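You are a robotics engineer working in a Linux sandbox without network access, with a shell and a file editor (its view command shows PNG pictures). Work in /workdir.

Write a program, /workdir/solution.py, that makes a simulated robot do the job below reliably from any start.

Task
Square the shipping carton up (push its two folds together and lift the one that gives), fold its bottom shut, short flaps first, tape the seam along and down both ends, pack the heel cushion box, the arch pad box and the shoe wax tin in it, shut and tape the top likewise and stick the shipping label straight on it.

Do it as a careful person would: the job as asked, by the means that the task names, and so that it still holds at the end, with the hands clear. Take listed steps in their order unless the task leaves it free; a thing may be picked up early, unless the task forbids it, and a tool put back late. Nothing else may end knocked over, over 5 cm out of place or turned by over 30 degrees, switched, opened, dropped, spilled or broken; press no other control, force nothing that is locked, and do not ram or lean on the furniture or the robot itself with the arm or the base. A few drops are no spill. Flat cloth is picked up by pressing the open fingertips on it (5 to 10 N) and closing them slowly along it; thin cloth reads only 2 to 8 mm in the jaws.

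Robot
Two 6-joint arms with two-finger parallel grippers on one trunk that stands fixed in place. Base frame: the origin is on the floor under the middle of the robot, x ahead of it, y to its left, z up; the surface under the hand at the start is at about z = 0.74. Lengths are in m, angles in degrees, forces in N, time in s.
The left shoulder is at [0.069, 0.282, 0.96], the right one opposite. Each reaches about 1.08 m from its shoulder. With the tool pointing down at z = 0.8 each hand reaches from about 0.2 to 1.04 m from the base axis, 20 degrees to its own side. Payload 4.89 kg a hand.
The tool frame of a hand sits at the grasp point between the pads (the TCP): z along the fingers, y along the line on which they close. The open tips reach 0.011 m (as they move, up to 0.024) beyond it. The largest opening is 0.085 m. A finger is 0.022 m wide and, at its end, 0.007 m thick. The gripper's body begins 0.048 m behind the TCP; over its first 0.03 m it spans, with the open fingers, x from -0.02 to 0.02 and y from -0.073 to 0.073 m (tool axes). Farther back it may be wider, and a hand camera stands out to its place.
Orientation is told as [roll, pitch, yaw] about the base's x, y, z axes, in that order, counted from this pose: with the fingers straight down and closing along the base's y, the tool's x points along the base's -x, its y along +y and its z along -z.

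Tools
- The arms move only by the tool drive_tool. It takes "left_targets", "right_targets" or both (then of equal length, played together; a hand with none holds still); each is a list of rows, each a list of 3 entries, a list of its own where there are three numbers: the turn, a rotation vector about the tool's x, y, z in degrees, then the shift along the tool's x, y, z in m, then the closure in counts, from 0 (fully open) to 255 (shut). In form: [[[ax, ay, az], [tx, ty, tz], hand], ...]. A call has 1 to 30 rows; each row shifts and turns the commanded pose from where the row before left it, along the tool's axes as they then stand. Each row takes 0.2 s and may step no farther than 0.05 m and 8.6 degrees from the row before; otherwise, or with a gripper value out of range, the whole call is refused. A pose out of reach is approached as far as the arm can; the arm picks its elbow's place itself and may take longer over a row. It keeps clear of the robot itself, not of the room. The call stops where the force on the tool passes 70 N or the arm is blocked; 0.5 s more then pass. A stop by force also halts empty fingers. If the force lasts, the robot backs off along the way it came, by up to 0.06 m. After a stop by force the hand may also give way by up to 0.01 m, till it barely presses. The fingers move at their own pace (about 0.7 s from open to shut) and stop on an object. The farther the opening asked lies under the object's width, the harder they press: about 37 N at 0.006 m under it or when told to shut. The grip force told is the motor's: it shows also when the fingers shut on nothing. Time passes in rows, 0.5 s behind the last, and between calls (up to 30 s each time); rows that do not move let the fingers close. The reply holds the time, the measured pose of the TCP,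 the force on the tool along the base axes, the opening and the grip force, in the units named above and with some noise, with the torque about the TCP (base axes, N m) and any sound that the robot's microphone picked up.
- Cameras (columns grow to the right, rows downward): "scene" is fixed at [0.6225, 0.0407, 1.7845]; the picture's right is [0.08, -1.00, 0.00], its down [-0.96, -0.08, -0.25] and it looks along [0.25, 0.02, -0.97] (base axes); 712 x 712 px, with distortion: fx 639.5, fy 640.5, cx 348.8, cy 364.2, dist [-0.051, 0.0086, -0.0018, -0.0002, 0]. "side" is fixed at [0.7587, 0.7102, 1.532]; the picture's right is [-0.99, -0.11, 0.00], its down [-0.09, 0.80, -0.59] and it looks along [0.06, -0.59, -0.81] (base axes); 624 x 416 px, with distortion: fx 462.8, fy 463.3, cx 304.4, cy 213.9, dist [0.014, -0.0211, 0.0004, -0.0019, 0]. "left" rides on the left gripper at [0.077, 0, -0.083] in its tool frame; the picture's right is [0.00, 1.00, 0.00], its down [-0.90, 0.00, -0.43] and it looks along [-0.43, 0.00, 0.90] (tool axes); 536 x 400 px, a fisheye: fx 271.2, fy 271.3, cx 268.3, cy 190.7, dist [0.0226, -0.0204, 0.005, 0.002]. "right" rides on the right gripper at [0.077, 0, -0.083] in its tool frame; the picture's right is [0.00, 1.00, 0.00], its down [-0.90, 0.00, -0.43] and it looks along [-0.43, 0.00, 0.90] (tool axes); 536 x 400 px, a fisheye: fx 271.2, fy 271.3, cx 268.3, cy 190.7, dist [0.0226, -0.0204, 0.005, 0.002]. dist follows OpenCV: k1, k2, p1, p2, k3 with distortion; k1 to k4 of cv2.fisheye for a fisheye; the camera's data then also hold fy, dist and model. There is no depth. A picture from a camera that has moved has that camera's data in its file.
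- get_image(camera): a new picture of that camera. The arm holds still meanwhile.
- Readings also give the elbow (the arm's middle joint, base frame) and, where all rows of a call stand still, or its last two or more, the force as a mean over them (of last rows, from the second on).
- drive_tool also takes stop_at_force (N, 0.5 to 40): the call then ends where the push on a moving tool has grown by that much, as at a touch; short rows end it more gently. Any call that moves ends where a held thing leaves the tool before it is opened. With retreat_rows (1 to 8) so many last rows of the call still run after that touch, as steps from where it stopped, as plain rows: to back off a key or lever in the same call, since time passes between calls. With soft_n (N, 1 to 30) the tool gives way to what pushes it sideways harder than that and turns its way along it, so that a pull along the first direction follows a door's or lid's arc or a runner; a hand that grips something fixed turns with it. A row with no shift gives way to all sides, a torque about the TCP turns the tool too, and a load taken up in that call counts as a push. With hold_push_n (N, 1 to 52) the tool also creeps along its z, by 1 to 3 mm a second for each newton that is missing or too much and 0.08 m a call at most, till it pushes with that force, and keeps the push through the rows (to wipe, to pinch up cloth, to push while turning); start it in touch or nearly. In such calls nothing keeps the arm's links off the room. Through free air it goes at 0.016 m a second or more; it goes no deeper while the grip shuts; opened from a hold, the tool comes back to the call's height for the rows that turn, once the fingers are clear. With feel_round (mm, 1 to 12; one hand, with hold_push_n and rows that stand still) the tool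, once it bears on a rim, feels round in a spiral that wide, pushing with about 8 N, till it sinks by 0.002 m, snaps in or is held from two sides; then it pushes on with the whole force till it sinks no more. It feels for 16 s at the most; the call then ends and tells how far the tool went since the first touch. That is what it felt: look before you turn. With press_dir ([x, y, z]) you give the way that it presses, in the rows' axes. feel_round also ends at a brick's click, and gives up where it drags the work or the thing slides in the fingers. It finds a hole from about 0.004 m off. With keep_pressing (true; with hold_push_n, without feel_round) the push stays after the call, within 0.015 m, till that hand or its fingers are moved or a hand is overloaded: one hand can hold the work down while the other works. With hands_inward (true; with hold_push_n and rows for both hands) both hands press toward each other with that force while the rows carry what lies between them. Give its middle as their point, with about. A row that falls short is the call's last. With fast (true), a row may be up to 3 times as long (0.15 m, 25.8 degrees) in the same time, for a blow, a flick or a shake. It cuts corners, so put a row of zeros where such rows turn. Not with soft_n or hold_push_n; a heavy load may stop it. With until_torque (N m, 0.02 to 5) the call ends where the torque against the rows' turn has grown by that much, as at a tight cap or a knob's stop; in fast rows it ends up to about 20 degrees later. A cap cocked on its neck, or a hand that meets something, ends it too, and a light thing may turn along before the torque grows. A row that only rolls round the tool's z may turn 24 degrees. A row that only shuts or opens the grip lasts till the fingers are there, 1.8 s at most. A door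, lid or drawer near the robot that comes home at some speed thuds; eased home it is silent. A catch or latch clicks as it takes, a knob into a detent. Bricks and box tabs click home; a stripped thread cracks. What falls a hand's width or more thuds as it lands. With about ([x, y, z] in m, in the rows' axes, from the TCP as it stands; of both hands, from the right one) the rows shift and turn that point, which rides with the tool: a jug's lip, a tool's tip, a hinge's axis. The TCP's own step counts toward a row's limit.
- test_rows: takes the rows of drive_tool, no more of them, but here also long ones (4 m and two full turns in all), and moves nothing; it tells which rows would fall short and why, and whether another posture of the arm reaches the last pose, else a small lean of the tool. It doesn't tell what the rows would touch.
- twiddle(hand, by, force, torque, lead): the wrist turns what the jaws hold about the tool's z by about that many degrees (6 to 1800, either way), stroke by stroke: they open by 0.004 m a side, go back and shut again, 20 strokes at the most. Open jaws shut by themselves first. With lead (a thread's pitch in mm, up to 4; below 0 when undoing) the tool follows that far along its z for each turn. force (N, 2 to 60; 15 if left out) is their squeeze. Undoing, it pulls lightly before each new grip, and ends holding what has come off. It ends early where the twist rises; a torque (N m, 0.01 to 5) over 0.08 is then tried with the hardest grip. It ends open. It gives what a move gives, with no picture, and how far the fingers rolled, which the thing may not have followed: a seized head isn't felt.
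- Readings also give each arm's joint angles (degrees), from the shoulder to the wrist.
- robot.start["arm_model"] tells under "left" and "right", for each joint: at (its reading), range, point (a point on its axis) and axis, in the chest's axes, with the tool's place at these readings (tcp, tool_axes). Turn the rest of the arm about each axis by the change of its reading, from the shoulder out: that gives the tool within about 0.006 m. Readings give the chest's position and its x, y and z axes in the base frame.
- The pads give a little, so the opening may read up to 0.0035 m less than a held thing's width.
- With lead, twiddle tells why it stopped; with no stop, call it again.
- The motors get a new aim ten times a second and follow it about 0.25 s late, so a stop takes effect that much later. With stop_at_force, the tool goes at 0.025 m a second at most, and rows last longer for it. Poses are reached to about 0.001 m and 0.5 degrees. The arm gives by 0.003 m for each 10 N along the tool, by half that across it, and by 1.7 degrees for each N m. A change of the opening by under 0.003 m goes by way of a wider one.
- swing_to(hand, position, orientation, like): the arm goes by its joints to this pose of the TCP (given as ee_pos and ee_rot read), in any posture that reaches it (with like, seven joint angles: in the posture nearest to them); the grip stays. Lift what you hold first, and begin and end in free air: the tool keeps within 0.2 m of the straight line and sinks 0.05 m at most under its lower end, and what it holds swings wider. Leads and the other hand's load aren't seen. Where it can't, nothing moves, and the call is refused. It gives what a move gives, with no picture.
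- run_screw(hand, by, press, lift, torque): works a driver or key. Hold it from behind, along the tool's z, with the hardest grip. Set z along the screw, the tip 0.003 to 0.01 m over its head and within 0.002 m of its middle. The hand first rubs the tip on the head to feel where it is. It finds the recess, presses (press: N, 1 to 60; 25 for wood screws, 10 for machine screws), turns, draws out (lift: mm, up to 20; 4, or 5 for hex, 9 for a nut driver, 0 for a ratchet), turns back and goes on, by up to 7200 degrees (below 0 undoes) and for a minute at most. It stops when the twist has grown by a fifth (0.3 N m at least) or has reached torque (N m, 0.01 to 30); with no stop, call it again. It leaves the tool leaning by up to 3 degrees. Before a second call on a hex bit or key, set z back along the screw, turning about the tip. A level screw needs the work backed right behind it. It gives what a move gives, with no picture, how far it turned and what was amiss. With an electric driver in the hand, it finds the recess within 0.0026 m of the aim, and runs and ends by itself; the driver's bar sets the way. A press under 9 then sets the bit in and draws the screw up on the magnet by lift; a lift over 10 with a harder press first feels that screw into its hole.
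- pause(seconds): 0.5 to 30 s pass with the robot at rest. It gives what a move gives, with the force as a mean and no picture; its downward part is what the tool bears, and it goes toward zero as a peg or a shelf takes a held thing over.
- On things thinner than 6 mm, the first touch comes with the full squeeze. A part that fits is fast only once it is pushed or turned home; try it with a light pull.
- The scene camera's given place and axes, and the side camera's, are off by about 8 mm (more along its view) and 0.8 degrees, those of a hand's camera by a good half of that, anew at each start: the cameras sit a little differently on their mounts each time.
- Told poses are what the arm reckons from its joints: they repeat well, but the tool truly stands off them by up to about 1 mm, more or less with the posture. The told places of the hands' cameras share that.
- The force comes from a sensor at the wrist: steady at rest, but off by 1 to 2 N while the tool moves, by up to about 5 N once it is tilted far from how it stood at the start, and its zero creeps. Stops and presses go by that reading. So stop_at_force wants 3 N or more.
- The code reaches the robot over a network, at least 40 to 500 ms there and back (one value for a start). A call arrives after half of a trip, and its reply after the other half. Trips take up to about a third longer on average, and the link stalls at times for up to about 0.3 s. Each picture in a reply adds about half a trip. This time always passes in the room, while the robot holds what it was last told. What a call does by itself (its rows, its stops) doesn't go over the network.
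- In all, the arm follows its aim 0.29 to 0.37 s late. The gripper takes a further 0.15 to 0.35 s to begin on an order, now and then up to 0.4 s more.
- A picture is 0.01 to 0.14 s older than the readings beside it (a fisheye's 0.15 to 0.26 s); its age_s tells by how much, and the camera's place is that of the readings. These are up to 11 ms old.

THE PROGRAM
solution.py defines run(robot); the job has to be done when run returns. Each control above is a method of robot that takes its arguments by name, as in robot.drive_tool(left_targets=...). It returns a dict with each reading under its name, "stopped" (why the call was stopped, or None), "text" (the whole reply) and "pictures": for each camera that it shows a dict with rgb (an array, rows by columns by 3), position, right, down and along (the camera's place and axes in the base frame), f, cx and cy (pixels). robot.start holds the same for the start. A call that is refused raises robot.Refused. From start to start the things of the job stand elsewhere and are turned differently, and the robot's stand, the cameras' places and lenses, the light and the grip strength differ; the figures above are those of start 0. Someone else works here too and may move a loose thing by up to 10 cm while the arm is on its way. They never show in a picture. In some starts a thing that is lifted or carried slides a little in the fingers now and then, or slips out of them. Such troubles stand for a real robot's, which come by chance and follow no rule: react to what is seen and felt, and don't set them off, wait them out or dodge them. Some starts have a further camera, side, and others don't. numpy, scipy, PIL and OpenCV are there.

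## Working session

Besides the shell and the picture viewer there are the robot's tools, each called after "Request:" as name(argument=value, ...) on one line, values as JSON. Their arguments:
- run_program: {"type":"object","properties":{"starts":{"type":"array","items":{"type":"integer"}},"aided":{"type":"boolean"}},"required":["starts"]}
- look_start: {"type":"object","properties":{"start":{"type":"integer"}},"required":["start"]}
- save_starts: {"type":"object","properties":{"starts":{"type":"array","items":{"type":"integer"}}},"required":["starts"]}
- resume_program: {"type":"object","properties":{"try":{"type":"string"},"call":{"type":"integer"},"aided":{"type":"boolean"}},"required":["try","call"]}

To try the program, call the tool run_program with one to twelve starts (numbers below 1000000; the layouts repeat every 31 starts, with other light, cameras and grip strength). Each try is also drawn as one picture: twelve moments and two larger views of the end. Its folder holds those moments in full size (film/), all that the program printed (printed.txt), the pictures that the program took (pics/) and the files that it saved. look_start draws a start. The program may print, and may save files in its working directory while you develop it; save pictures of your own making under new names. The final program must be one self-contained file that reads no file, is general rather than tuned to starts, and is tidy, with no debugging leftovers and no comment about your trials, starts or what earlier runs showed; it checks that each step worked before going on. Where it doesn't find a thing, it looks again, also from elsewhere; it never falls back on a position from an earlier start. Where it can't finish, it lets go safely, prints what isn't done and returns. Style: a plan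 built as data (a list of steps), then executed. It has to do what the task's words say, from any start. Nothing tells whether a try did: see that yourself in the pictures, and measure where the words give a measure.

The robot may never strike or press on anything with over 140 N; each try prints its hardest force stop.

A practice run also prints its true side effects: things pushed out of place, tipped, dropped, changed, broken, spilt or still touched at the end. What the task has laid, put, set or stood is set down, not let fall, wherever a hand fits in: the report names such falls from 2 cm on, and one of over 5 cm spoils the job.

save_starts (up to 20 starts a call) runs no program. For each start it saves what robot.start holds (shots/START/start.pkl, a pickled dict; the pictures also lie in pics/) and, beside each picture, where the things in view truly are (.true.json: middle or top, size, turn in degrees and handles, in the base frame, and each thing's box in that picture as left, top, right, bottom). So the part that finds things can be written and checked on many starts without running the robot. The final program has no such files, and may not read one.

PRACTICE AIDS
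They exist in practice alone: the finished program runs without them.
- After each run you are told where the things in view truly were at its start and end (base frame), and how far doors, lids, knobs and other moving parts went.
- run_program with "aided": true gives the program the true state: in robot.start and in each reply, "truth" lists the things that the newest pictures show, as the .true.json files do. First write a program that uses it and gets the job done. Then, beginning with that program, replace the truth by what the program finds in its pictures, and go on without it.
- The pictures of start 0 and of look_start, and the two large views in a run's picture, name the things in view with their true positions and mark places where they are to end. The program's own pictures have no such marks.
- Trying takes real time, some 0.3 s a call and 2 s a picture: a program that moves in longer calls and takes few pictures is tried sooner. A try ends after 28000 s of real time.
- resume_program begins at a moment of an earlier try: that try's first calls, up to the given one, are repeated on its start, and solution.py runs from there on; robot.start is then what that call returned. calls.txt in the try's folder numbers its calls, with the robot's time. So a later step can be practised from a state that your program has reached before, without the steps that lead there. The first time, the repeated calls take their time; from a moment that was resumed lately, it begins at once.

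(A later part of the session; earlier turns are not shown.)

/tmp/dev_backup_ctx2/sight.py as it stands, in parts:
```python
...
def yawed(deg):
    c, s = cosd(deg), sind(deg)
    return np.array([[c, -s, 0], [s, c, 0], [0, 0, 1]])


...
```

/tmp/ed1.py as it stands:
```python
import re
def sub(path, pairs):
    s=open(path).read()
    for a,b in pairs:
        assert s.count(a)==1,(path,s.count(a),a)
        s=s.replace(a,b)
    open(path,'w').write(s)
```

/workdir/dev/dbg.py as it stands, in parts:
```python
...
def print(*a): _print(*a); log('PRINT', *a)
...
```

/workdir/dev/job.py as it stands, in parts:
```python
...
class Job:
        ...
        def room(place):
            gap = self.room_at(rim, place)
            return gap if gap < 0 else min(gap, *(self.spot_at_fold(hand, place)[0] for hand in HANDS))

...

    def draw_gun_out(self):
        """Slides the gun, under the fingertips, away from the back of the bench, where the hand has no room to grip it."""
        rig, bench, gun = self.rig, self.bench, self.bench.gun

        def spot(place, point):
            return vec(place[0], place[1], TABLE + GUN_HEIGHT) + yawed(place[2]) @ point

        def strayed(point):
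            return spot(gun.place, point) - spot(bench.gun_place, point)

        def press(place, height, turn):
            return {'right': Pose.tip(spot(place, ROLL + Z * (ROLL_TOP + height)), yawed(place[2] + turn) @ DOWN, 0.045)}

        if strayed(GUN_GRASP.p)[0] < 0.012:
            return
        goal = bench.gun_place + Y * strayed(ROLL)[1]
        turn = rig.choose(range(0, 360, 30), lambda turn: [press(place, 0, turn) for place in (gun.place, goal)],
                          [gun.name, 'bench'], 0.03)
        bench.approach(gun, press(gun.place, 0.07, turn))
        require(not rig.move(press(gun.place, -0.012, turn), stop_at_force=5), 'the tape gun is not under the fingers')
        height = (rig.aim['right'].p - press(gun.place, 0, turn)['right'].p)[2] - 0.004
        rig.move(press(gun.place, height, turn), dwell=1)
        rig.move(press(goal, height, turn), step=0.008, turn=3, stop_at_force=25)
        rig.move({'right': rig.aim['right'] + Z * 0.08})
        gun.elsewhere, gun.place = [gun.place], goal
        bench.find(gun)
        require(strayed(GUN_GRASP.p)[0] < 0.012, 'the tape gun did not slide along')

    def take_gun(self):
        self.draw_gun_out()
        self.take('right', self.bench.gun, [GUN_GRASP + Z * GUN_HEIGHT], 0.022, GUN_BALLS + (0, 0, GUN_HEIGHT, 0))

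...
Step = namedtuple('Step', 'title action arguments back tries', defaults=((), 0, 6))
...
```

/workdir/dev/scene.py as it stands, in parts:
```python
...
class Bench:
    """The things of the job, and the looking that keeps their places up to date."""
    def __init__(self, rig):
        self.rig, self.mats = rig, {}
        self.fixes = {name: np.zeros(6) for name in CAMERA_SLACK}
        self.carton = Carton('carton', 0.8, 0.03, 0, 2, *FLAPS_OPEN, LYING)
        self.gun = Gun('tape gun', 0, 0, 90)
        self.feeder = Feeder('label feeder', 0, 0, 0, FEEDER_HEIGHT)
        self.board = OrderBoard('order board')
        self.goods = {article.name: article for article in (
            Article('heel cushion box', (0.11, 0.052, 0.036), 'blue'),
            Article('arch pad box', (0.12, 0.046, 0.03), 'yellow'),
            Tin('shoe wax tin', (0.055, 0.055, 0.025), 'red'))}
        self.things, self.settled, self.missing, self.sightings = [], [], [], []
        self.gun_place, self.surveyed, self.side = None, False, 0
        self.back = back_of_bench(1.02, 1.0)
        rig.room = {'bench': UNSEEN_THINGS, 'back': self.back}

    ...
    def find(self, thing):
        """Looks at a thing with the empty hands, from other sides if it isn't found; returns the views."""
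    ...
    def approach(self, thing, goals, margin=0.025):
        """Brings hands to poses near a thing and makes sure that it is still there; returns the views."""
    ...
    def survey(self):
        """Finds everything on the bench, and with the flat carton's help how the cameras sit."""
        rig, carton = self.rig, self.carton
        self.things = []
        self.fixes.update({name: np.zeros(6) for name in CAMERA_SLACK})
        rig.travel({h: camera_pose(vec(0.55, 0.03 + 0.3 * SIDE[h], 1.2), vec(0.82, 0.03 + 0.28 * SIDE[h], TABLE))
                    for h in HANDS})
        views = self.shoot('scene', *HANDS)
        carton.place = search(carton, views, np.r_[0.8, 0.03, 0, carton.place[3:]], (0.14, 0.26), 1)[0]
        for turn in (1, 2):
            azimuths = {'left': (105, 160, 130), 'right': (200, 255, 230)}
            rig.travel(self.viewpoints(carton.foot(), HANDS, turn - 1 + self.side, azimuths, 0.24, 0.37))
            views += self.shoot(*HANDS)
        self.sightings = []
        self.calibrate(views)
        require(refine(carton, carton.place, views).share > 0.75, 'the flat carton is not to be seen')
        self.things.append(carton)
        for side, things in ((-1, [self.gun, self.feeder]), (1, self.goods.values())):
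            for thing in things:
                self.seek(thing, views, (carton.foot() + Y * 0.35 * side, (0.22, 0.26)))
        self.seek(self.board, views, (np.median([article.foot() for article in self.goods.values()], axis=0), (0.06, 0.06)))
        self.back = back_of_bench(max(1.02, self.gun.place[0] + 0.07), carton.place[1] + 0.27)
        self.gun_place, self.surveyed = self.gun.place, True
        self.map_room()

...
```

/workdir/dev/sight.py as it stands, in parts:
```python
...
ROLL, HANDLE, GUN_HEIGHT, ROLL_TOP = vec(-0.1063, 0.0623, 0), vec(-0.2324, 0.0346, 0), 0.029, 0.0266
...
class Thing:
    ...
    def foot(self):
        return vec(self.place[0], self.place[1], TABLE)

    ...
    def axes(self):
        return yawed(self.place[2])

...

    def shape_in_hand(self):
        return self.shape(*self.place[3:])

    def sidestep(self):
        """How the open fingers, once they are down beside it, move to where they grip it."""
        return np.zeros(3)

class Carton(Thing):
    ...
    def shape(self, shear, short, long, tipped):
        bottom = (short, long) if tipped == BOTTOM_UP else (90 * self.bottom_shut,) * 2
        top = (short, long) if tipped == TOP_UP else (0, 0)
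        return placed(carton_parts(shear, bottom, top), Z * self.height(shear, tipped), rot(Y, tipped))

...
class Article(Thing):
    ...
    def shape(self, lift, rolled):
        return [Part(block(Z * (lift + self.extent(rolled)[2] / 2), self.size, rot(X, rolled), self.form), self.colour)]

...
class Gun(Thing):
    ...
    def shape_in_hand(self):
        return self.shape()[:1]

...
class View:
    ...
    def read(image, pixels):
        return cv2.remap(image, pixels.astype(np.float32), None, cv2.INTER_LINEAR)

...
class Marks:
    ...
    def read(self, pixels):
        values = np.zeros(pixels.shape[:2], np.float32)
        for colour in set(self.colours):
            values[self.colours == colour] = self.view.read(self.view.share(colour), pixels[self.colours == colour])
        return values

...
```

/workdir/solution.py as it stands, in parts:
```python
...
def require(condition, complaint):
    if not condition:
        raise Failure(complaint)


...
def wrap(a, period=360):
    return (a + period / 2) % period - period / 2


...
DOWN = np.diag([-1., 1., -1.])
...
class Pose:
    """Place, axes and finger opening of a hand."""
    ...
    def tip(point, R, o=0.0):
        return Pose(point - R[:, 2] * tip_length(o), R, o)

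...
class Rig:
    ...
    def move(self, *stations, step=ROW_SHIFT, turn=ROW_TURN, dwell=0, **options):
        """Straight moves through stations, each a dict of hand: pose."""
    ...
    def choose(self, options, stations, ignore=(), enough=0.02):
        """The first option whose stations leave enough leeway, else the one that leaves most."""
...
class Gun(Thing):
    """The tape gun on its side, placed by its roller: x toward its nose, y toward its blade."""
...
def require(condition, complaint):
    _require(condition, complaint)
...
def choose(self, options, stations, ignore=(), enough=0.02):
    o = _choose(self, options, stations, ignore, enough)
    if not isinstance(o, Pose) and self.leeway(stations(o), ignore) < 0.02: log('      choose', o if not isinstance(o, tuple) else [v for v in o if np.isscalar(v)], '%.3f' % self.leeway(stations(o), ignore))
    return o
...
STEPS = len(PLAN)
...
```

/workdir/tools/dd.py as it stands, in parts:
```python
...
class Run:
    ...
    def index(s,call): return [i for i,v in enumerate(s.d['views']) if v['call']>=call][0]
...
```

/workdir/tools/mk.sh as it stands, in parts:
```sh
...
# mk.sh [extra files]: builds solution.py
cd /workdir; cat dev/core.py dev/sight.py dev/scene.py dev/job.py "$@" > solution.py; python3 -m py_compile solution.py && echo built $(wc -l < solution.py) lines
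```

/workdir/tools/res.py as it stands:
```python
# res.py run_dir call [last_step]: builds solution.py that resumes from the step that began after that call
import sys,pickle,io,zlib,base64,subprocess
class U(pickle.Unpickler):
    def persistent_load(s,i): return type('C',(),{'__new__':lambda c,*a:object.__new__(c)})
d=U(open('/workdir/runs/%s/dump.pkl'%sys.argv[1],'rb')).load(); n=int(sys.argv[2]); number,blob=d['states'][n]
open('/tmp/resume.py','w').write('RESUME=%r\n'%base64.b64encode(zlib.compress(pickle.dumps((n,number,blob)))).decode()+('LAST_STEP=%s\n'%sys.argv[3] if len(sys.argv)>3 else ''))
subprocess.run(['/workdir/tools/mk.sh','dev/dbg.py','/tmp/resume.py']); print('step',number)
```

```bash
cd /workdir && cat > /tmp/e.py <<'E'
exec(open('/tmp/ed1.py').read().split('\nsub(')[0])
sub('dev/scene.py',[('self.gun_place, self.surveyed = self.gun.place, True','self.grip_line, self.surveyed = self.gun.spot(HANDLE)[0], True'),
('self.gun_place, self.surveyed, self.side = None, False, 0','self.grip_line, self.surveyed, self.side = 0.0, False, 0')])
sub('dev/sight.py',[('''    def shape_in_hand(self):
        return self.shape()[:1]
''','''    def shape_in_hand(self):
        return self.shape()[:1]

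    def spot(self, point):
        return self.foot() + self.axes() @ point + Z * GUN_HEIGHT
''')])
s=open('dev/job.py').read()
a=s.index('    def draw_gun_out'); b=s.index('    def take_gun')
s=s[:a]+'''    def draw_gun_out(self):
        """Slides the gun, under the fingertips, away from the back of the bench, where the hand has no room to grip it."""
        rig, bench, gun = self.rig, self.bench, self.bench.gun
        excess = gun.spot(HANDLE)[0] - bench.grip_line

        def press(height, turn):
            return {'right': Pose.tip(gun.spot(ROLL + Z * (ROLL_TOP + height)), yawed(turn) @ DOWN, 0.045)}

        if excess < 0.012:
            return
        turn = rig.choose(range(0, 360, 30), lambda turn: [press(0, turn)], [gun.name], 0.03)
        bench.approach(gun, press(0.07, turn))
        require(not rig.move(press(-0.012, turn), stop_at_force=5), 'the tape gun is not under the fingers')
        rig.move({'right': rig.aim['right'] - Z * 0.004}, dwell=1)
        rig.move({'right': rig.aim['right'] - X * min(excess, 0.06)}, step=0.008, stop_at_force=15)
        rig.move({'right': rig.aim['right'] + Z * 0.08})
        bench.find(gun)
        require(gun.spot(HANDLE)[0] - bench.grip_line < max(0.012, excess - 0.04), 'the tape gun did not slide along')

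'''+s[b:]
open('dev/job.py','w').write(s)
E
python3 /tmp/e.py; python3 tools/res.py 050_start183 146 8; echo "Bench.grip_line = Gun('',0.9346,-0.1167,95.9).spot(HANDLE)[0]" >> solution.py
```

```text
built 2122 lines
step 8
```

Request:
resume_program(try="050_start183", call=146)

```text
start 183: the program ran to its end; ended at 480 s after 113 calls; force stops 0; side effects: none; picture: runs/052_start183/film.png
truly, at the start (base frame, m): heel cushion box middle [0.7, 0.561, 0.767], turned -154.0 degrees; shipping carton inside top [0.776, 0.211, 0.833], turned -92.0 degrees; arch pad box middle [0.736, 0.489, 0.764], turned -154.0 degrees; shoe wax tin middle [0.77, 0.419, 0.761], turned -154.0 degrees; shipping label middle [0.677, -0.138, 0.815], turned -100.0 degrees; label feeder middle [0.69, -0.141, 0.777], turned -100.0 degrees; shipping carton back bottom flap middle [0.719, 0.032, 0.752], turned to 0.0 degrees (shut 90.0, open 0.0); shipping carton right bottom flap middle [0.722, 0.012, 0.745], turned to -0.0 degrees (shut 90.0, open 0.0); order board middle [0.735, 0.491, 0.744], turned -154.0 degrees; shipping carton back wall middle [0.815, 0.029, 0.752], turned to 178.0 degrees (shut 90.0, open 0.0); shipping carton front bottom flap middle [0.725, 0.212, 0.742], turned to 0.0 degrees (shut 90.0, open 0.0); shipping carton left bottom flap middle [0.729, 0.232, 0.749], turned to 0.0 degrees (shut 90.0, open 0.0); shipping carton back top flap middle [0.912, 0.027, 0.752], turned to 0.0 degrees (shut 90.0, open 0.0); red tape gun middle [0.898, -0.266, 0.769], turned 95.0 degrees; shipping carton left wall middle [0.821, 0.229, 0.749], turned to 2.0 degrees (shut 90.0, open 0.0)
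truly, at the end (base frame, m): shipping carton middle [0.655, 0.088, 0.881], turned -41.0 degrees; heel cushion box middle [0.7, 0.561, 0.767], turned -154.0 degrees; shipping carton inside top [0.715, 0.158, 0.926], turned -41.0 degrees; arch pad box middle [0.736, 0.489, 0.764], turned -154.0 degrees; shoe wax tin middle [0.77, 0.419, 0.761], turned -154.0 degrees; shipping label middle [0.677, -0.138, 0.815], turned -100.0 degrees; shipping carton left bottom flap middle [0.666, 0.198, 0.929], turned to 89.0 degrees (shut 90.0, open 0.0); shipping carton left wall middle [0.633, 0.229, 0.881], turned to 87.9 degrees (shut 90.0, open 0.0); shipping carton back bottom flap middle [0.756, 0.196, 0.96], turned to 53.1 degrees (shut 90.0, open 0.0); shipping carton back wall middle [0.78, 0.223, 0.881], turned to 92.1 degrees (shut 90.0, open 0.0); shipping carton front bottom flap middle [0.679, 0.116, 0.959], turned to 53.2 degrees (shut 90.0, open 0.0); shipping carton left top flap middle [0.633, 0.229, 0.789], turned to -0.0 degrees (shut 90.0, open 0.0); order board middle [0.735, 0.491, 0.744], turned -154.0 degrees; shipping carton right bottom flap middle [0.769, 0.114, 0.929], turned to 89.0 degrees (shut 90.0, open 0.0); shipping carton back top flap middle [0.779, 0.222, 0.785], turned to 1.4 degrees (shut 90.0, open 0.0); label feeder middle [0.69, -0.141, 0.777], turned -100.0 degrees
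truly, parts that move: shipping carton back bottom flap turns from 90 (shut) to 0 (open) degrees: 0 at the start, 0 to 90.3 on the way, 53.1 at the end; shipping carton right bottom flap turns from 90 (shut) to 0 (open) degrees: -0 at the start, -0 to 90 on the way, 89 at the end; shipping carton back wall turns from 90 (shut) to 0 (open) degrees: 178 at the start, 92.1 to 178 on the way, 92.1 at the end; shipping carton front bottom flap turns from 90 (shut) to 0 (open) degrees: 0 at the start, 0 to 90.3 on the way, 53.2 at the end; shipping carton left bottom flap turns from 90 (shut) to 0 (open) degrees: 0 at the start, 0 to 90 on the way, 89 at the end; shipping carton back top flap turns from 90 (shut) to 0 (open) degrees: 0 at the start, 0 to 1.6 on the way, 1.4 at the end; shipping carton left wall turns from 90 (shut) to 0 (open) degrees: 2 at the start, 2 to 87.9 on the way, 87.9 at the end; shipping carton right wall turns from 90 (shut) to 0 (open) degrees: 87.9 at the start, 87.9 to 87.9 on the way, 87.9 at the end
Trouble while trying to tape the bottom: the tape gun did not slide along.
Trouble while trying to tape the bottom: a move was stopped in row 26 (right hand): the held thing left the tool.
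Trouble while trying to tape the bottom: the tape gun is not to be seen.
Trouble while trying to tape the bottom: the tape gun is not to be seen.
Trouble while trying to tape the bottom: the tape gun is not to be seen.
Trouble while trying to tape the bottom: the tape gun is not to be seen.
Not done: tape the bottom.
```

```bash
cd /workdir && head -22 runs/052_start183/log.txt | cut -c1-200
```

```text
== step 8 tape the bottom after call 146 rss 95
147 294.4 draw_gun_out:1635/tr/ap[12] |r 931 -272 886 F-0.2 0.0 -0.2 o44.8
151 300.4 draw_gun_out:1636[2] |r 932 -273 816 F-0.4 -0.4 1.3 o44.8 STOP in row 2 (right hand): the force on the tool changed
152 301.7 draw_gun_out:1637[2] |r 932 -273 816 F-1.7 -0.6 6.7 o45.2
153 304.5 draw_gun_out:1638[7] |r 884 -272 816 F3.6 0.8 6.4 o45.2
154 305.7 draw_gun_out:1639[2] |r 882 -273 892 F-0.2 0.1 0.0 o45.2
155 308.5 draw_gun_out:1640/tr/fi[9] |r 848 -404 1049 F-0.1 0.4 -0.2 o85.3
   loc#1 tape gun 931.9 -154.4 99.8 | sh 0.92 fm 37 n 145 fits 4 cpu 0.6
FAILURE the tape gun did not slide along [('tape', 1680), ('take_gun', 1644), ('draw_gun_out', 1641), ('require', 2074), ('require', 26)]
PRINT Trouble while trying to tape the bottom: the tape gun did not slide along.
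160 315.8 recover:1882/tr/fi[11] |l 668 302 1150 F-0.7 -0.9 0.6 o84.8 |r 710 -5 1150 F0.2 -0.1 0.5 o85.3
   SYNC right 1.5 1.6 0.1 -0.2 -0.0 0.1
   loc#2 carton 722.0 152.1 48.4 89.1 91.6 52.5 90.0 | sh 0.82 fm 162 n 621 fits 4 cpu 0.9
== step 8 tape the bottom after call 164 rss 158
165 322.8 draw_gun_out:1635/tr/ap[12] |r 888 -271 887 F-0.2 0.1 0.2 o44.8
   SYNC right -0.3 -1.4 0.5 -0.0 -0.1 -0.1
169 328.8 draw_gun_out:1636[2] |r 890 -270 816 F-0.1 0.1 1.0 o44.8 STOP in row 2 (right hand): the force on the tool changed
170 330.1 draw_gun_out:1637[2] |r 890 -270 816 F-1.6 0.0 7.1 o45.2
171 331.4 draw_gun_out:1638[2] |r 878 -271 816 F3.7 -1.0 7.4 o45.6
172 332.7 draw_gun_out:1639[2] |r 876 -270 892 F0.1 -0.2 -0.9 o45.2
173 336.5 draw_gun_out:1640/tr/fi[13] |l 757 -193 1049 F-0.9 -0.5 -0.1 o84.8 |r 881 -431 1050 F0.3 0.1 0.5 o85.3
   loc#4 tape gun 919.7 -153.5 100.4 | sh 0.92 fm 34 n 194 fits 1 cpu 0.1
```

```bash
cd /workdir && sed -n '23,75p' runs/052_start183/log.txt | cut -c1-200; ls runs/052_start183/pics | tr '\n' ' '
```

```text
178 345.1 take:1553/tr/ap[24] |r 920 -353 847 F-0.2 -0.5 0.8 o54.7 T0.04 -0.05 -0.02 g0
   loc#5 tape gun 922.9 -157.2 99.7 | sh 0.90 fm 22 n 102 fits 1 cpu 0.1
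182 351.5 take:1555[3] |r 917 -335 768 F-0.1 -0.7 0.5 o55.2 T0.09 -0.06 -0.02 g0
183 353.3 take:1557/gr[1] |r 917 -335 769 F-0.3 -0.4 2.0 o22.0 T0.04 -0.09 0.05 g26
184 354.9 take:1567[4] |r 908 -335 838 F0.2 -0.2 -4.7 o22.0 T-0.18 -0.12 -0.01 g25
   HELD#6 tape gun 1.4 0.5 0.2 -0.9 share 1.00 firm 6 seen 21
187 359.5 tape:1681/tr/ap[10] |l 675 194 1057 F-1.1 -1.4 0.6 o85.3
   loc#7 carton 722.3 152.5 48.7 89.1 91.6 52.5 90.0 | sh 0.91 fm 141 n 449 fits 1 cpu 0.1
191 364.1 tape:1683[9] |l 673 195 952 F0.2 -3.0 15.2 o68.0
192 370.1 tape:1687/tr[27] |r 890 14 1178 F1.4 2.2 0.5 o0.0 T0.00 0.11 -0.09 g19 STOP in row 26 (right hand): the held thing left the tool heard: thud
FAILURE a move was stopped in row 26 (right hand): the held thing left the tool [('tape', 1687), ('travel', 384), ('play', 312), ('require', 2074), ('require', 26)]
PRINT Trouble while trying to tape the bottom: a move was stopped in row 26 (right hand): the held thing left the tool.
194 372.9 free_hands:1868[4] |l 663 205 1008 F-1.1 -0.8 -0.3 o65.2
195 376.4 recover:1882/tr/fi[11] |l 703 62 1047 F-1.8 -0.8 -0.1 o85.3 |r 848 -83 1050 F0.2 0.0 0.4 o84.8
   SYNC left -0.1 -0.1 -2.6 0.1 0.1 -0.0
   NOTFOUND#8 tape gun 909.2 189.7 95.1 | sh 0.00 fm 0 n 152 fits 7 cpu 1.4
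200 382.3 recover:1882/tr/fi[6] |l 724 156 1050 F-1.4 -1.5 0.0 o85.3 |r 770 -54 1049 F0.0 0.7 0.2 o84.8
   NOTFOUND#9 tape gun 909.2 189.7 95.1 | sh 0.00 fm 0 n 123 fits 7 cpu 1.6
   NOTFOUND#10 tape gun 909.2 189.7 95.1 | sh 0.47 fm 4 n 142 fits 3 cpu 3.5
205 390.6 recover:1882/tr/fi[1] |l 724 156 1050 F-1.7 -1.2 0.1 o85.3 |r 770 -54 1049 F0.3 0.7 0.2 o84.8
   NOTFOUND#11 tape gun 909.2 189.7 95.1 | sh 0.00 fm 0 n 123 fits 7 cpu 1.6
   NOTFOUND#12 tape gun 909.2 189.7 95.1 | sh 0.50 fm 3 n 141 fits 3 cpu 3.5
PRINT Trouble while trying to tape the bottom: the tape gun is not to be seen.
211 400.2 recover:1882/tr/fi[1] |l 724 156 1050 F-1.7 -0.9 0.0 o85.3 |r 770 -54 1049 F-0.2 0.7 0.3 o84.8
   NOTFOUND#13 tape gun 909.2 189.7 95.1 | sh 0.00 fm 0 n 123 fits 7 cpu 1.5
216 405.3 recover:1882/tr/fi[1] |l 724 156 1050 F-1.6 -0.9 0.1 o85.3 |r 770 -54 1049 F-0.2 0.7 -0.1 o84.8
   NOTFOUND#14 tape gun 909.2 189.7 95.1 | sh 0.00 fm 0 n 123 fits 7 cpu 1.6
   NOTFOUND#15 tape gun 909.2 189.7 95.1 | sh 0.49 fm 3 n 142 fits 3 cpu 3.4
221 414.5 recover:1882/tr/fi[6] |l 807 226 1049 F-1.1 -0.7 0.3 o85.3 |r 848 -83 1050 F-0.1 -0.2 0.3 o85.3
   NOTFOUND#16 tape gun 909.2 189.7 95.1 | sh 0.00 fm 0 n 133 fits 7 cpu 1.6
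   NOTFOUND#17 tape gun 909.2 189.7 95.1 | sh 0.41 fm 4 n 76 fits 3 cpu 3.5
PRINT Trouble while trying to tape the bottom: the tape gun is not to be seen.
227 425.1 recover:1882/tr/fi[6] |l 724 156 1050 F-1.3 -0.7 0.2 o85.3 |r 771 -54 1050 F0.4 0.9 0.1 o84.8
   NOTFOUND#18 tape gun 909.2 189.7 95.1 | sh 0.00 fm 0 n 123 fits 7 cpu 1.6
232 431.1 recover:1882/tr/fi[6] |l 808 226 1049 F-0.6 -0.9 0.1 o85.3 |r 848 -83 1049 F-0.3 0.0 0.9 o84.8
   NOTFOUND#19 tape gun 909.2 189.7 95.1 | sh 0.00 fm 0 n 133 fits 7 cpu 1.5
   NOTFOUND#20 tape gun 909.2 189.7 95.1 | sh 0.40 fm 4 n 77 fits 3 cpu 3.1
237 441.1 recover:1882/tr/fi[11] |l 703 63 1049 F-1.4 -0.8 0.2 o85.3 |r 847 -83 1050 F-0.3 -0.1 0.4 o84.8
   NOTFOUND#21 tape gun 909.2 189.7 95.1 | sh 0.00 fm 0 n 153 fits 7 cpu 1.5
   NOTFOUND#22 tape gun 909.2 189.7 95.1 | sh 0.38 fm 5 n 77 fits 3 cpu 3.4
PRINT Trouble while trying to tape the bottom: the tape gun is not to be seen.
243 452.4 recover:1882/tr/fi[11] |l 808 226 1050 F-0.7 -0.9 0.5 o85.3 |r 848 -83 1049 F-0.2 -0.2 0.6 o84.8
   NOTFOUND#23 tape gun 909.2 189.7 95.1 | sh 0.00 fm 0 n 134 fits 7 cpu 1.4
248 459.4 recover:1882/tr/fi[11] |l 703 63 1050 F-1.2 -0.9 0.0 o85.3 |r 847 -83 1050 F-0.3 0.3 0.7 o84.8
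   NOTFOUND#24 tape gun 909.2 189.7 95.1 | sh 0.00 fm 0 n 153 fits 7 cpu 1.5
   NOTFOUND#25 tape gun 909.2 189.7 95.1 | sh 0.40 fm 5 n 77 fits 3 cpu 3.3
253 468.4 recover:1882/tr/fi[6] |l 724 156 1050 F-1.5 -1.8 0.0 o85.3 |r 770 -55 1049 F-0.3 0.6 0.1 o84.8
   NOTFOUND#26 tape gun 909.2 189.7 95.1 | sh 0.00 fm 0 n 123 fits 7 cpu 1.5
   NOTFOUND#27 tape gun 909.2 189.7 95.1 | sh 0.51 fm 4 n 138 fits 3 cpu 3.3
PRINT Trouble while trying to tape the bottom: the tape gun is not to be seen.
259 479.5 withdraw:1853/tr[10] |l 620 420 1081 F-0.6 -0.4 -0.3 o85.3 |r 620 -420 1081 F-0.1 0.4 -0.4 o84.8
PRINT Not done: tape the bottom.
176_right.json 176_right.png 179_scene.json 179_scene.png 180_right.json 180_right.png 187_scene.json 187_scene.png 188_right.json 188_right.png 192_scene.json 192_scene.png 193_left.json 193_left.png 194_right.json 194_right.png 197_scene.json 197_scene.png 198_right.json 198_right.png 205_scene.json 205_scene.png 206_left.json 206_left.png 207_right.json 207_right.png 210_scene.json 210_scene.png 211_right.json 211_right.png 216_right.json 216_right.png 219_scene.json 219_scene.png 220_left.json 220_left.png 227_scene.json 227_scene.png 228_left.json 228_left.png 229_right.json 229_right.png 232_scene.json 232_scene.png 233_left.json 233_left.png 234_right.json 234_right.png 237_scene.json 237_scene.png 238_left.json 238_left.png 239_right.json 239_right.png 243_scene.json 243_scene.png 244_left.json 244_left.png 245_right.json 245_right.png 248_scene.json 248_scene.png 249_left.json 249_left.png 250_right.json 250_right.png 253_scene.json 253_scene.png 254_left.json 254_left.png 255_right.json 255_right.png 259_scene.json 259_scene.png 260_left.json 260_left.png 261_right.json 261_right.png 264_scene.json 264_scene.png 265_left.json 265_left.png 266_right.json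 266_right.png 269_scene.json 269_scene.png 270_left.json 270_left.png 271_right.json 271_right.png 275_scene.json 275_scene.png 276_left.json 276_left.png 277_right.json 277_right.png 280_scene.json 280_scene.png 281_left.json 281_left.png 282_right.json 282_right.png 285_scene.json 285_scene.png 286_left.json 286_left.png 287_right.json 287_right.png 
```

View /workdir/runs/052_start183/film.png

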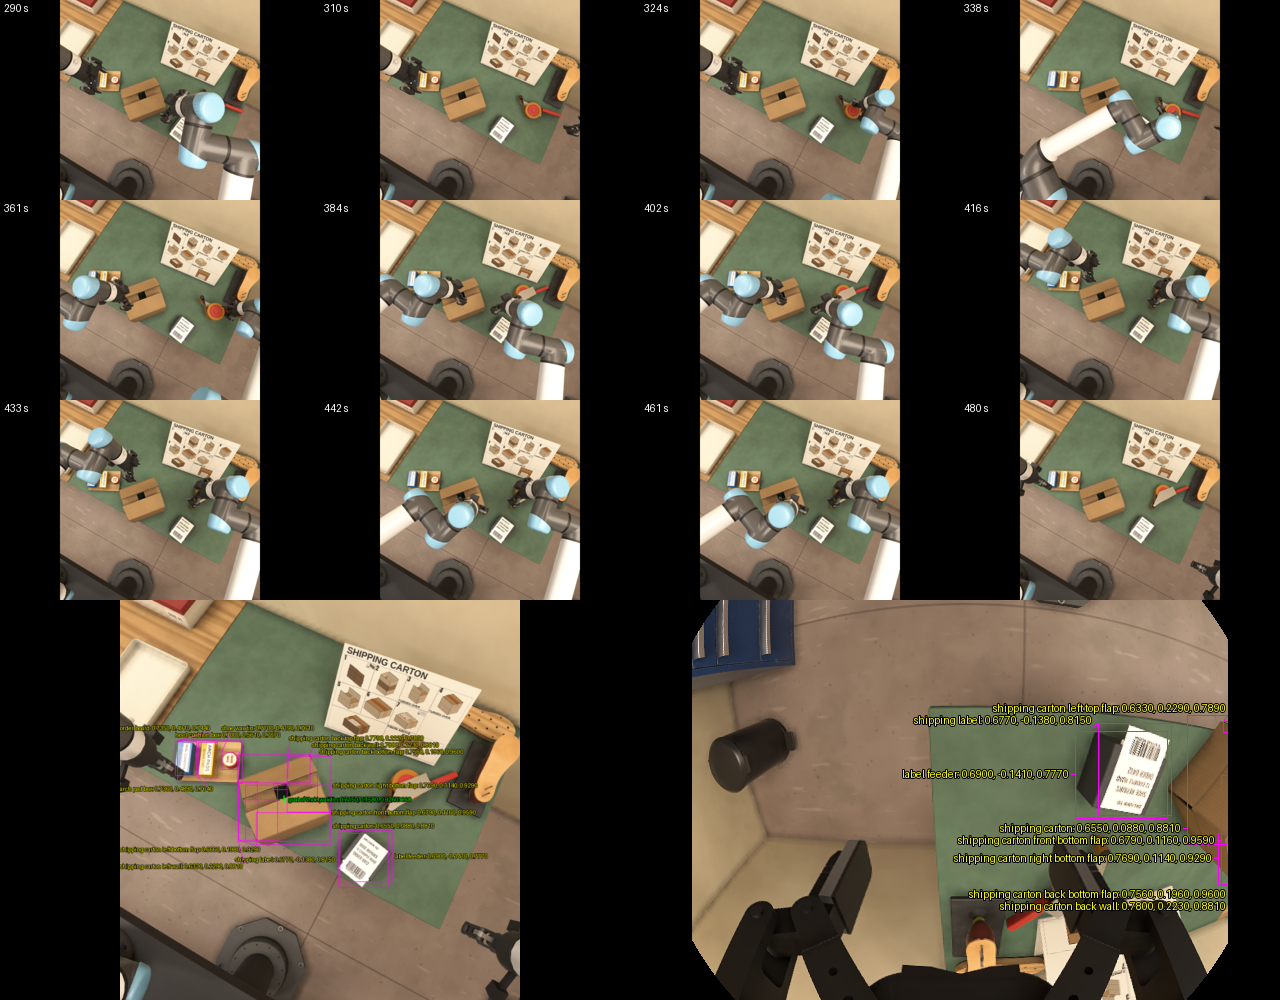

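```bash
cd /workdir && cat > /tmp/v.py <<'E'
import cv2,numpy as np,sys
d='runs/052_start183/pics/'
f=lambda n:cv2.imread(d+n)
a=cv2.imread('runs/052_start183/film/'+sorted(__import__('os').listdir('runs/052_start183/film'))[-1]); print(a.shape)
b=f('197_scene.png')
c=lambda im:cv2.resize(im[220:440,430:700],None,fx=3,fy=3,interpolation=cv2.INTER_CUBIC)
top=np.hstack([c(a),c(b)])
ims=[f(n) for n in('229_right.png','234_right.png','233_left.png')]
bot=np.hstack(ims)
w=max(top.shape[1],bot.shape[1])
cv2.imwrite('v/a.png',np.vstack([np.pad(i,((0,0),(0,w-i.shape[1]),(0,0))) for i in(top,bot)]))
E
python3 /tmp/v.py; sed -n '/^def refine/,$p' dev/sight.py
```

```text
(400, 640, 3)
def refine(thing, place, views, others=(), rigid=False):
    """Fits a thing's outline to the pictures; tells how much of it agrees and how firmly that fixes the place."""
    spread = np.array(thing.spreads(rigid), float)
    loose = np.flatnonzero(spread)
    start, offsets = np.array(place, float), np.zeros(len(loose))

    def moved(offsets):
        result = start.copy()
        result[loose] += offsets * spread[loose]
        return result

    for reach in (0.016, 0.008, 0.004):
        marks = measured_marks(views, thing.parts(moved(offsets)), others, reach)
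        if sum(m.found.sum() for m in marks) < 8:
            return Fit(start, 0, 0, sum(m.seen.sum() for m in marks))

        def errors(offsets):
            corners = all_corners(thing.parts(moved(offsets)))
            return np.concatenate([m.errors(corners) for m in marks] + [offsets * reach * 400])

        result = least_squares(errors, offsets, loss='soft_l1', f_scale=reach * 100, max_nfev=8, x_scale='jac')
        offsets = result.x.clip(-1.6, 1.6)
    place = moved(offsets)
    corners = all_corners(thing.parts(place))
    good = [np.abs(m.errors(corners)) < np.maximum(1.3, 0.0025 / m.pixel[m.found]) for m in marks]
    normals = np.vstack([m.outward[m.found][g] for m, g in zip(marks, good)])[:, :2]
    seen = sum(m.seen.sum() for m in marks)
    return Fit(place, len(normals) / seen, np.linalg.eigvalsh(normals.T @ normals)[0], seen)


def best_fit(fit, rivals, lead):
    """A fit, unless a rival agrees clearly better with the pictures."""
    return max([fit, *rivals], key=lambda one: one.share * one.seen / (one.seen + 10) + lead * (one is fit))


def search(thing, views, centre, extent, count=3):
    """The few places round a central one at which the pictures look most like the thing."""
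    yaws = centre[2] + thing.turns
    xs, ys = (np.arange(c - e, c + e + 1e-6, thing.grain) for c, e in zip(centre, extent))
    shifts = np.stack(np.meshgrid(xs - centre[0], ys - centre[1], 0.0, indexing='ij'), -1).reshape(-1, 3)
    scores = np.zeros((len(yaws), len(shifts)))
    for score, yaw in zip(scores, yaws):
        parts = thing.parts(np.r_[centre[:2], yaw, centre[3:]])
        for view in views:
            marks = view.outline(parts)
            if len(marks.rows):
                marks = Marks(view, marks.rows[::len(marks.rows) // 28 + 1], parts)
                inner, outer = (view.project((marks.points + side * thing.grain * marks.outward)[:, None] + shifts)
                                for side in (-0.8, 0.8))
                score += ((marks.read(inner) - marks.read(outer)) * view.read(view.free, outer)).mean(0)
    places = []
    for _ in range(count):
        i, j = np.unravel_index(scores.argmax(), scores.shape)
        places.append(np.r_[centre[:2] + shifts[j, :2], yaws[i], centre[3:]])
        scores[:, np.linalg.norm(shifts - shifts[j], axis=1) < 3 * thing.grain] = -1
    return places


def calibrate(sightings, fixes):
    """Finds how the cameras truly sit. A sighting is a model of the carton, some views of it and what else they show."""
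    scale = np.array([np.repeat(CAMERA_SLACK[name], 3) for name in fixes])
    first = np.array([carton.place for carton, _, _ in sightings])

    def unpacked(state):
        offsets = np.pad(state[scale.size:].reshape(-1, 6) * (0.05, 0.05, 30, 5, 10, 10), ((0, 0), (0, 1)))
        return dict(zip(fixes, state[:scale.size].reshape(-1, 6) * scale)), first + offsets

    def errors(state):
        trial, places = unpacked(state)
        corners = [all_corners(carton.parts(place)) for (carton, _, _), place in zip(sightings, places)]
        pixels = np.concatenate([m.errors(c, trial[m.view.name]) for c, some in zip(corners, marks) for m in some])
        return np.r_[pixels / (1 + (pixels / (300 * reach)) ** 2) ** 0.25, 2 * state]

    state = np.r_[(np.array(list(fixes.values())) / scale).ravel(), np.zeros(6 * len(sightings))]
    for reach in (0.02, 0.008, 0.004, 0.003):
        marks = [measured_marks(views, carton.parts(), others, reach) for carton, views, others in sightings]
        state = least_squares(errors, state, max_nfev=8, x_scale='jac').x
        trial, places = unpacked(state)
        fixes.update(trial)
        for (carton, _, _), place in zip(sightings, places):
            carton.place = placeTraceback (most recent call last):
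  File "/tmp/v.py", line 7, in <module>
    top=np.hstack([c(a),c(b)])
    return _nx.concatenate(arrs, 1, dtype=dtype, casting=casting)
           ~~~~~~~~~~~~~~~^^^^^^^^^^^^^^^^^^^^^^^^^^^^^^^^^^^^^^^
ValueError: all the input array dimensions except for the concatenation axis must match exactly, but along dimension 0, the array at index 0 has size 540 and the array at index 1 has size 660
```

View /workdir/v/a.png

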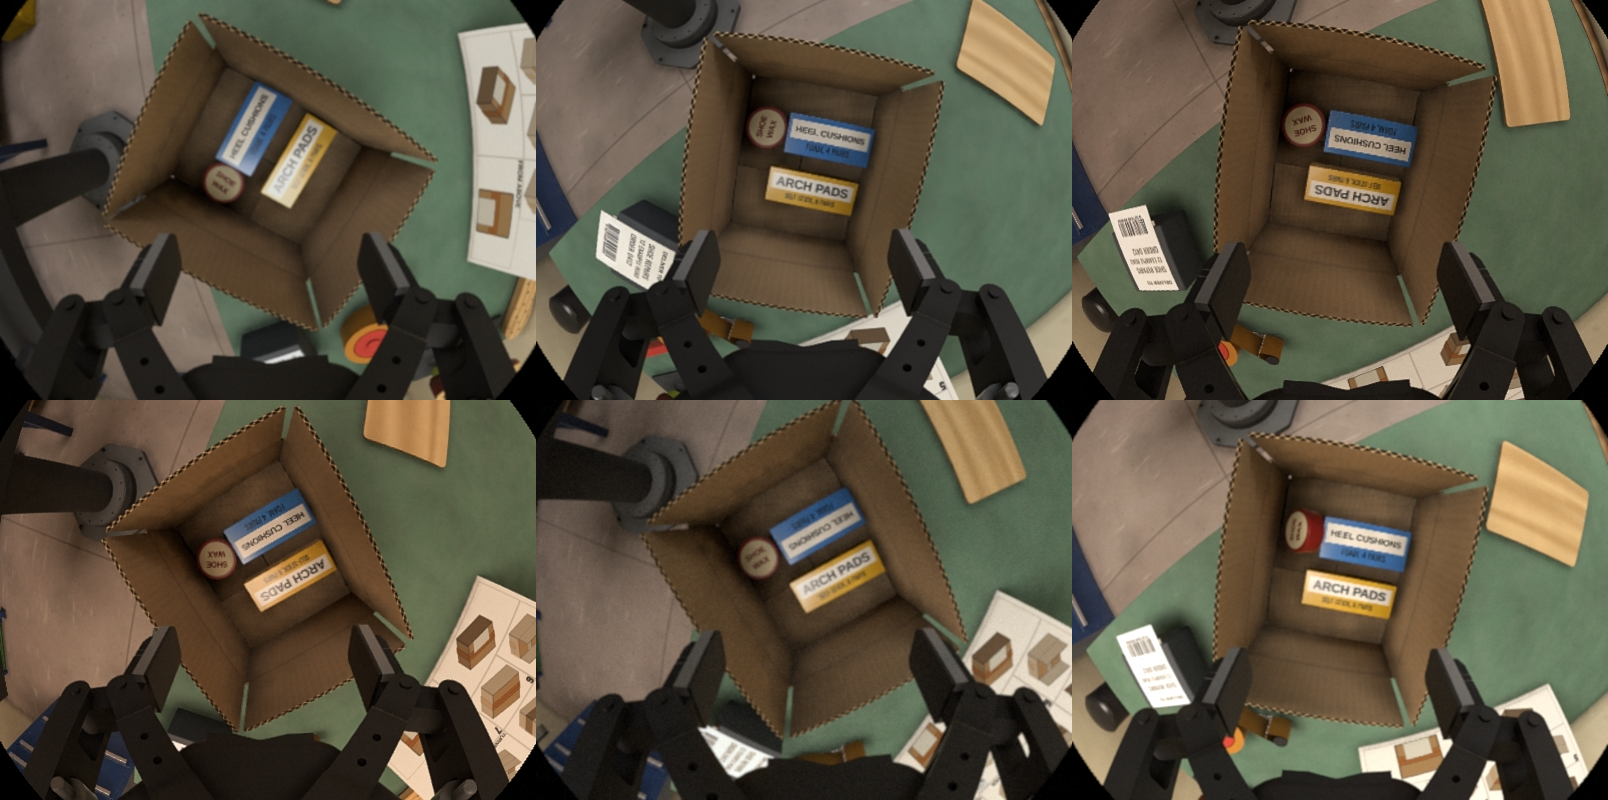

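```bash
cd /workdir && cat > /tmp/v.py <<'E'
import cv2,numpy as np,sys,glob
d='runs/052_start183/pics/'
f=lambda n:cv2.imread(d+n)
c=lambda im:cv2.resize(im[220:440,430:700],None,fx=3,fy=3,interpolation=cv2.INTER_CUBIC)
top=np.hstack([c(f('227_scene.png')),c(f('243_scene.png'))])
ims=[f(n) for n in('229_right.png','234_right.png','233_left.png')]
bot=np.hstack(ims)
w=max(top.shape[1],bot.shape[1])
cv2.imwrite('v/a.png',np.vstack([np.pad(i,((0,0),(0,w-i.shape[1]),(0,0))) for i in(top,bot)]))
E
python3 /tmp/v.py
```

```text
(no output)
```

View /workdir/v/a.png

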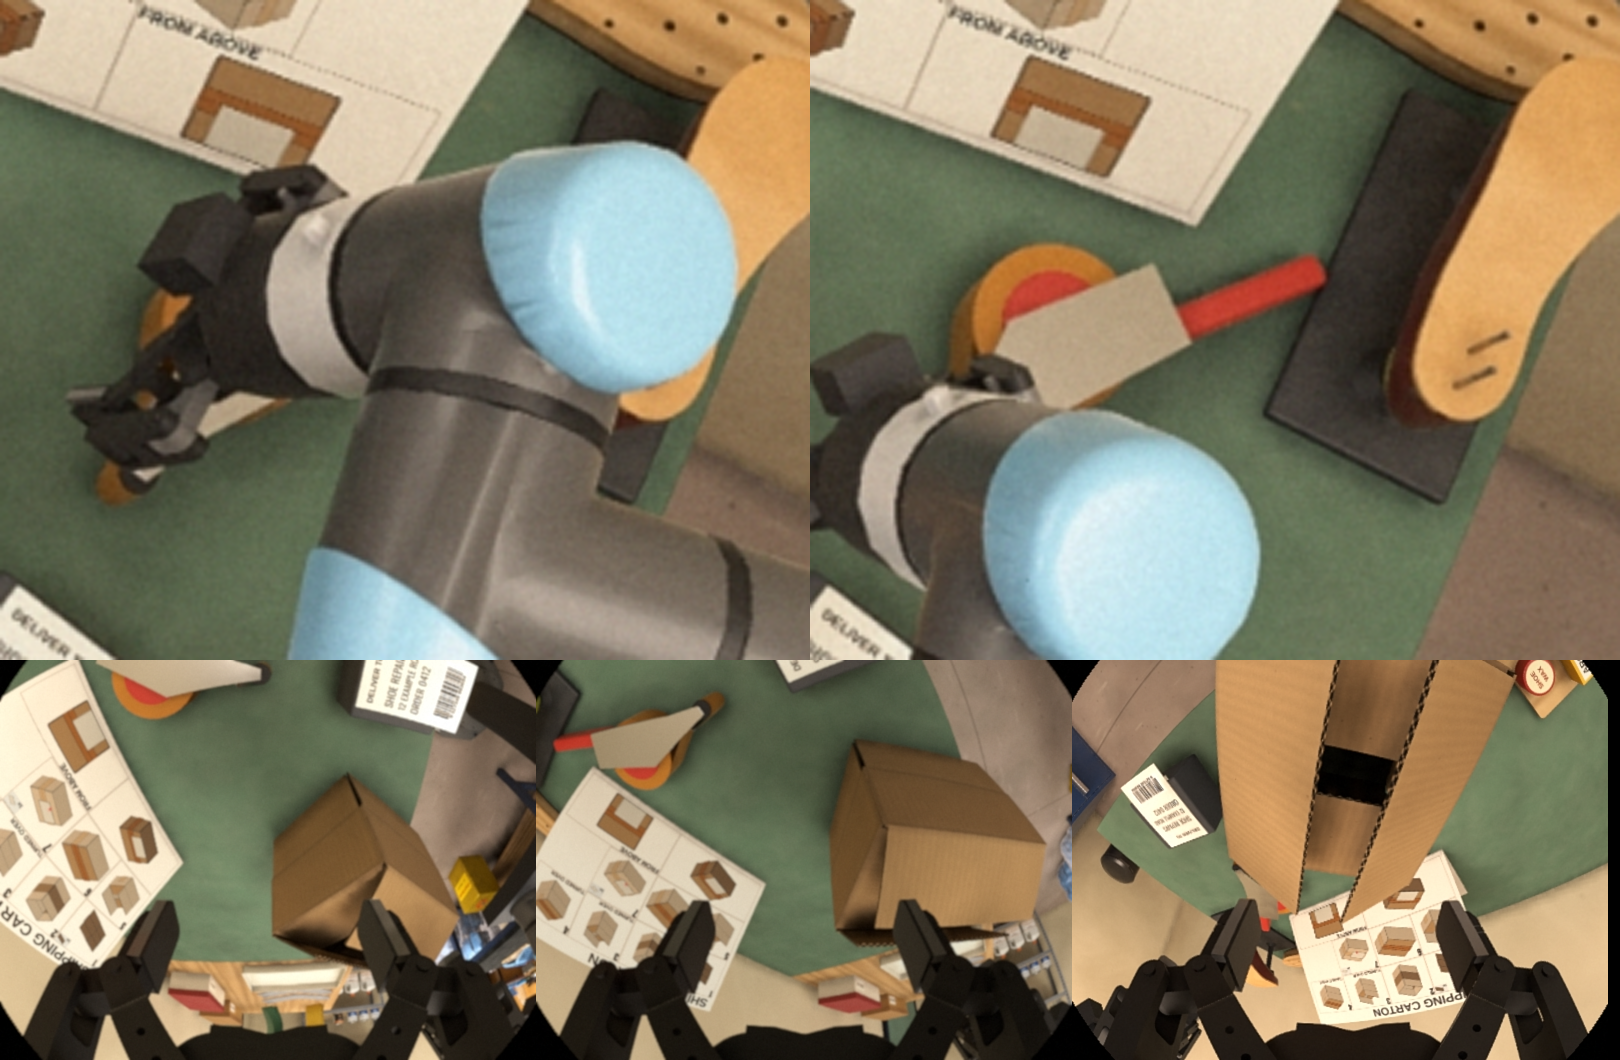

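```bash
cd /workdir && cat > /tmp/e.py <<'E'
exec(open('/tmp/ed1.py').read().split('\nsub(')[0])
sub('dev/scene.py',[('self.grip_line, self.surveyed = self.gun.spot(HANDLE)[0], True','self.gun_at_first, self.surveyed = copy(self.gun), True'),
('self.grip_line, self.surveyed, self.side = 0.0, False, 0','self.gun_at_first, self.surveyed, self.side = None, False, 0')])
s=open('dev/job.py').read()
a=s.index('    def draw_gun_out'); b=s.index('    def take_gun')
s=s[:a]+'''    def draw_gun_out(self):
        """Slides and turns the gun, under the fingertips, away from the back of the bench, where the hand has no room."""
        rig, bench, gun, first = self.rig, self.bench, self.bench.gun, self.bench.gun_at_first

        def too_far(point):
            return (gun.spot(point) - first.spot(point))[0]

        def press(height, turn, shift=0.0):
            return {'right': Pose.tip(gun.spot(ROLL + Z * (ROLL_TOP + height)) - X * shift, yawed(turn) @ DOWN, 0.06)}

        while (excess := too_far(HANDLE)) > 0.015:
            shift, twist = np.clip(too_far(ROLL) + 0.005, 0, 0.06), np.clip(wrap(first.place[2] - gun.place[2]), -45, 45)
            turn = rig.choose(range(0, 360, 30), lambda turn: [press(0, turn), press(0, turn + twist, shift)], [gun.name], 0.03)
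            bench.approach(gun, press(0.07, turn))
            require(not rig.move(press(-0.012, turn), stop_at_force=5), 'the tape gun is not under the fingers')
            height = (rig.aim['right'].p - press(0, turn)['right'].p)[2] - 0.004
            rig.move(press(height, turn), dwell=1)
            rig.move(press(height, turn + twist, shift), step=0.008, turn=3, stop_at_force=15)
            rig.move({'right': rig.aim['right'] + Z * 0.08})
            bench.find(gun)
            require(too_far(HANDLE) < excess - 0.005, 'the tape gun did not slide along')

'''+s[b:]
open('dev/job.py','w').write(s)
E
python3 /tmp/e.py; python3 tools/res.py 050_start183 146 8; cat >> solution.py <<'E'
Bench.gun_at_first = Gun('',0.9346,-0.1167,75)
def _t(self):
    self.draw_gun_out()
PLAN=[Step('x',_t,tries=1)]*1+[Step('y',lambda j:None)]*0
_r=run
def run(robot):
    global LAST_STEP, STEPS
    LAST_STEP=None
    PLAN[:]=PLAN*9
    _r(robot)
E
```

```text
built 2125 lines
step 8
```

Request:
resume_program(try="050_start183", call=146)

```text
start 183: the program ran to its end; ended at 354 s after 38 calls; force stops 0; side effects: none; picture: runs/053_start183/film.png
truly, at the start (base frame, m): heel cushion box middle [0.7, 0.561, 0.767], turned -154.0 degrees; shipping carton inside top [0.776, 0.211, 0.833], turned -92.0 degrees; arch pad box middle [0.736, 0.489, 0.764], turned -154.0 degrees; shoe wax tin middle [0.77, 0.419, 0.761], turned -154.0 degrees; shipping label middle [0.677, -0.138, 0.815], turned -100.0 degrees; label feeder middle [0.69, -0.141, 0.777], turned -100.0 degrees; shipping carton back bottom flap middle [0.719, 0.032, 0.752], turned to 0.0 degrees (shut 90.0, open 0.0); shipping carton right bottom flap middle [0.722, 0.012,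 0.745], turned to -0.0 degrees (shut 90.0, open 0.0); order board middle [0.735, 0.491, 0.744], turned -154.0 degrees; shipping carton back wall middle [0.815, 0.029, 0.752], turned to 178.0 degrees (shut 90.0, open 0.0); shipping carton front bottom flap middle [0.725, 0.212, 0.742], turned to 0.0 degrees (shut 90.0, open 0.0); shipping carton left bottom flap middle [0.729, 0.232, 0.749], turned to 0.0 degrees (shut 90.0, open 0.0); shipping carton back top flap middle [0.912, 0.027, 0.752], turned to 0.0 degrees (shut 90.0, open 0.0); red tape gun middle [0.898, -0.266, 0.769], turned 95.0 degrees; shipping carton left wall middle [0.821, 0.229, 0.749], turned to 2.0 degrees (shut 90.0, open 0.0)
truly, at the end (base frame, m): shipping carton middle [0.659, 0.084, 0.881], turned -41.0 degrees; heel cushion box middle [0.7, 0.561, 0.767], turned -154.0 degrees; shipping carton inside top [0.719, 0.153, 0.926], turned -41.0 degrees; arch pad box middle [0.736, 0.489, 0.764], turned -154.0 degrees; shoe wax tin middle [0.77, 0.419, 0.761], turned -154.0 degrees; shipping label middle [0.677, -0.138, 0.815], turned -100.0 degrees; label feeder middle [0.69, -0.141, 0.777], turned -100.0 degrees; red tape gun middle [0.847, -0.31, 0.769], turned 77.0 degrees; shipping carton front bottom flap middle [0.683, 0.112, 0.96], turned to 53.0 degrees (shut 90.0, open 0.0); shipping carton right wall middle [0.806, 0.078, 0.881], turned to 87.9 degrees (shut 90.0, open 0.0); shipping carton right bottom flap middle [0.772, 0.109, 0.929], turned to 88.9 degrees (shut 90.0, open 0.0); shipping carton right top flap middle [0.806, 0.078, 0.789], turned to -0.0 degrees (shut 90.0, open 0.0); shipping carton front top flap middle [0.659, 0.085, 0.785], turned to 1.1 degrees (shut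 90.0, open 0.0); shipping carton back bottom flap middle [0.76, 0.192, 0.961], turned to 51.5 degrees (shut 90.0, open 0.0); shipping carton left bottom flap middle [0.67, 0.194, 0.929], turned to 88.9 degrees (shut 90.0, open 0.0); upturned shoe middle [1.128, -0.38, 0.82], turned -90.0 degrees
truly, parts that move: shipping carton back bottom flap turns from 90 (shut) to 0 (open) degrees: 0 at the start, 0 to 51.5 on the way, 51.5 at the end; shipping carton right bottom flap turns from 90 (shut) to 0 (open) degrees: -0 at the start, -0 to 88.9 on the way, 88.9 at the end; shipping carton back wall turns from 90 (shut) to 0 (open) degrees: 178 at the start, 92.1 to 178 on the way, 92.1 at the end; shipping carton front bottom flap turns from 90 (shut) to 0 (open) degrees: 0 at the start, 0 to 53 on the way, 53 at the end; shipping carton left bottom flap turns from 90 (shut) to 0 (open) degrees: 0 at the start, 0 to 88.9 on the way, 88.9 at the end; shipping carton back top flap turns from 90 (shut) to 0 (open) degrees: 0 at the start, 0 to 0 on the way, 0 at the end; shipping carton left wall turns from 90 (shut) to 0 (open) degrees: 2 at the start, 2 to 87.9 on the way, 87.9 at the end; shipping carton right wall turns from 90 (shut) to 0 (open) degrees: 87.9 at the start, 87.9 to 87.9 on the way, 87.9 at the end
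The carton is packed, taped and labelled.
```

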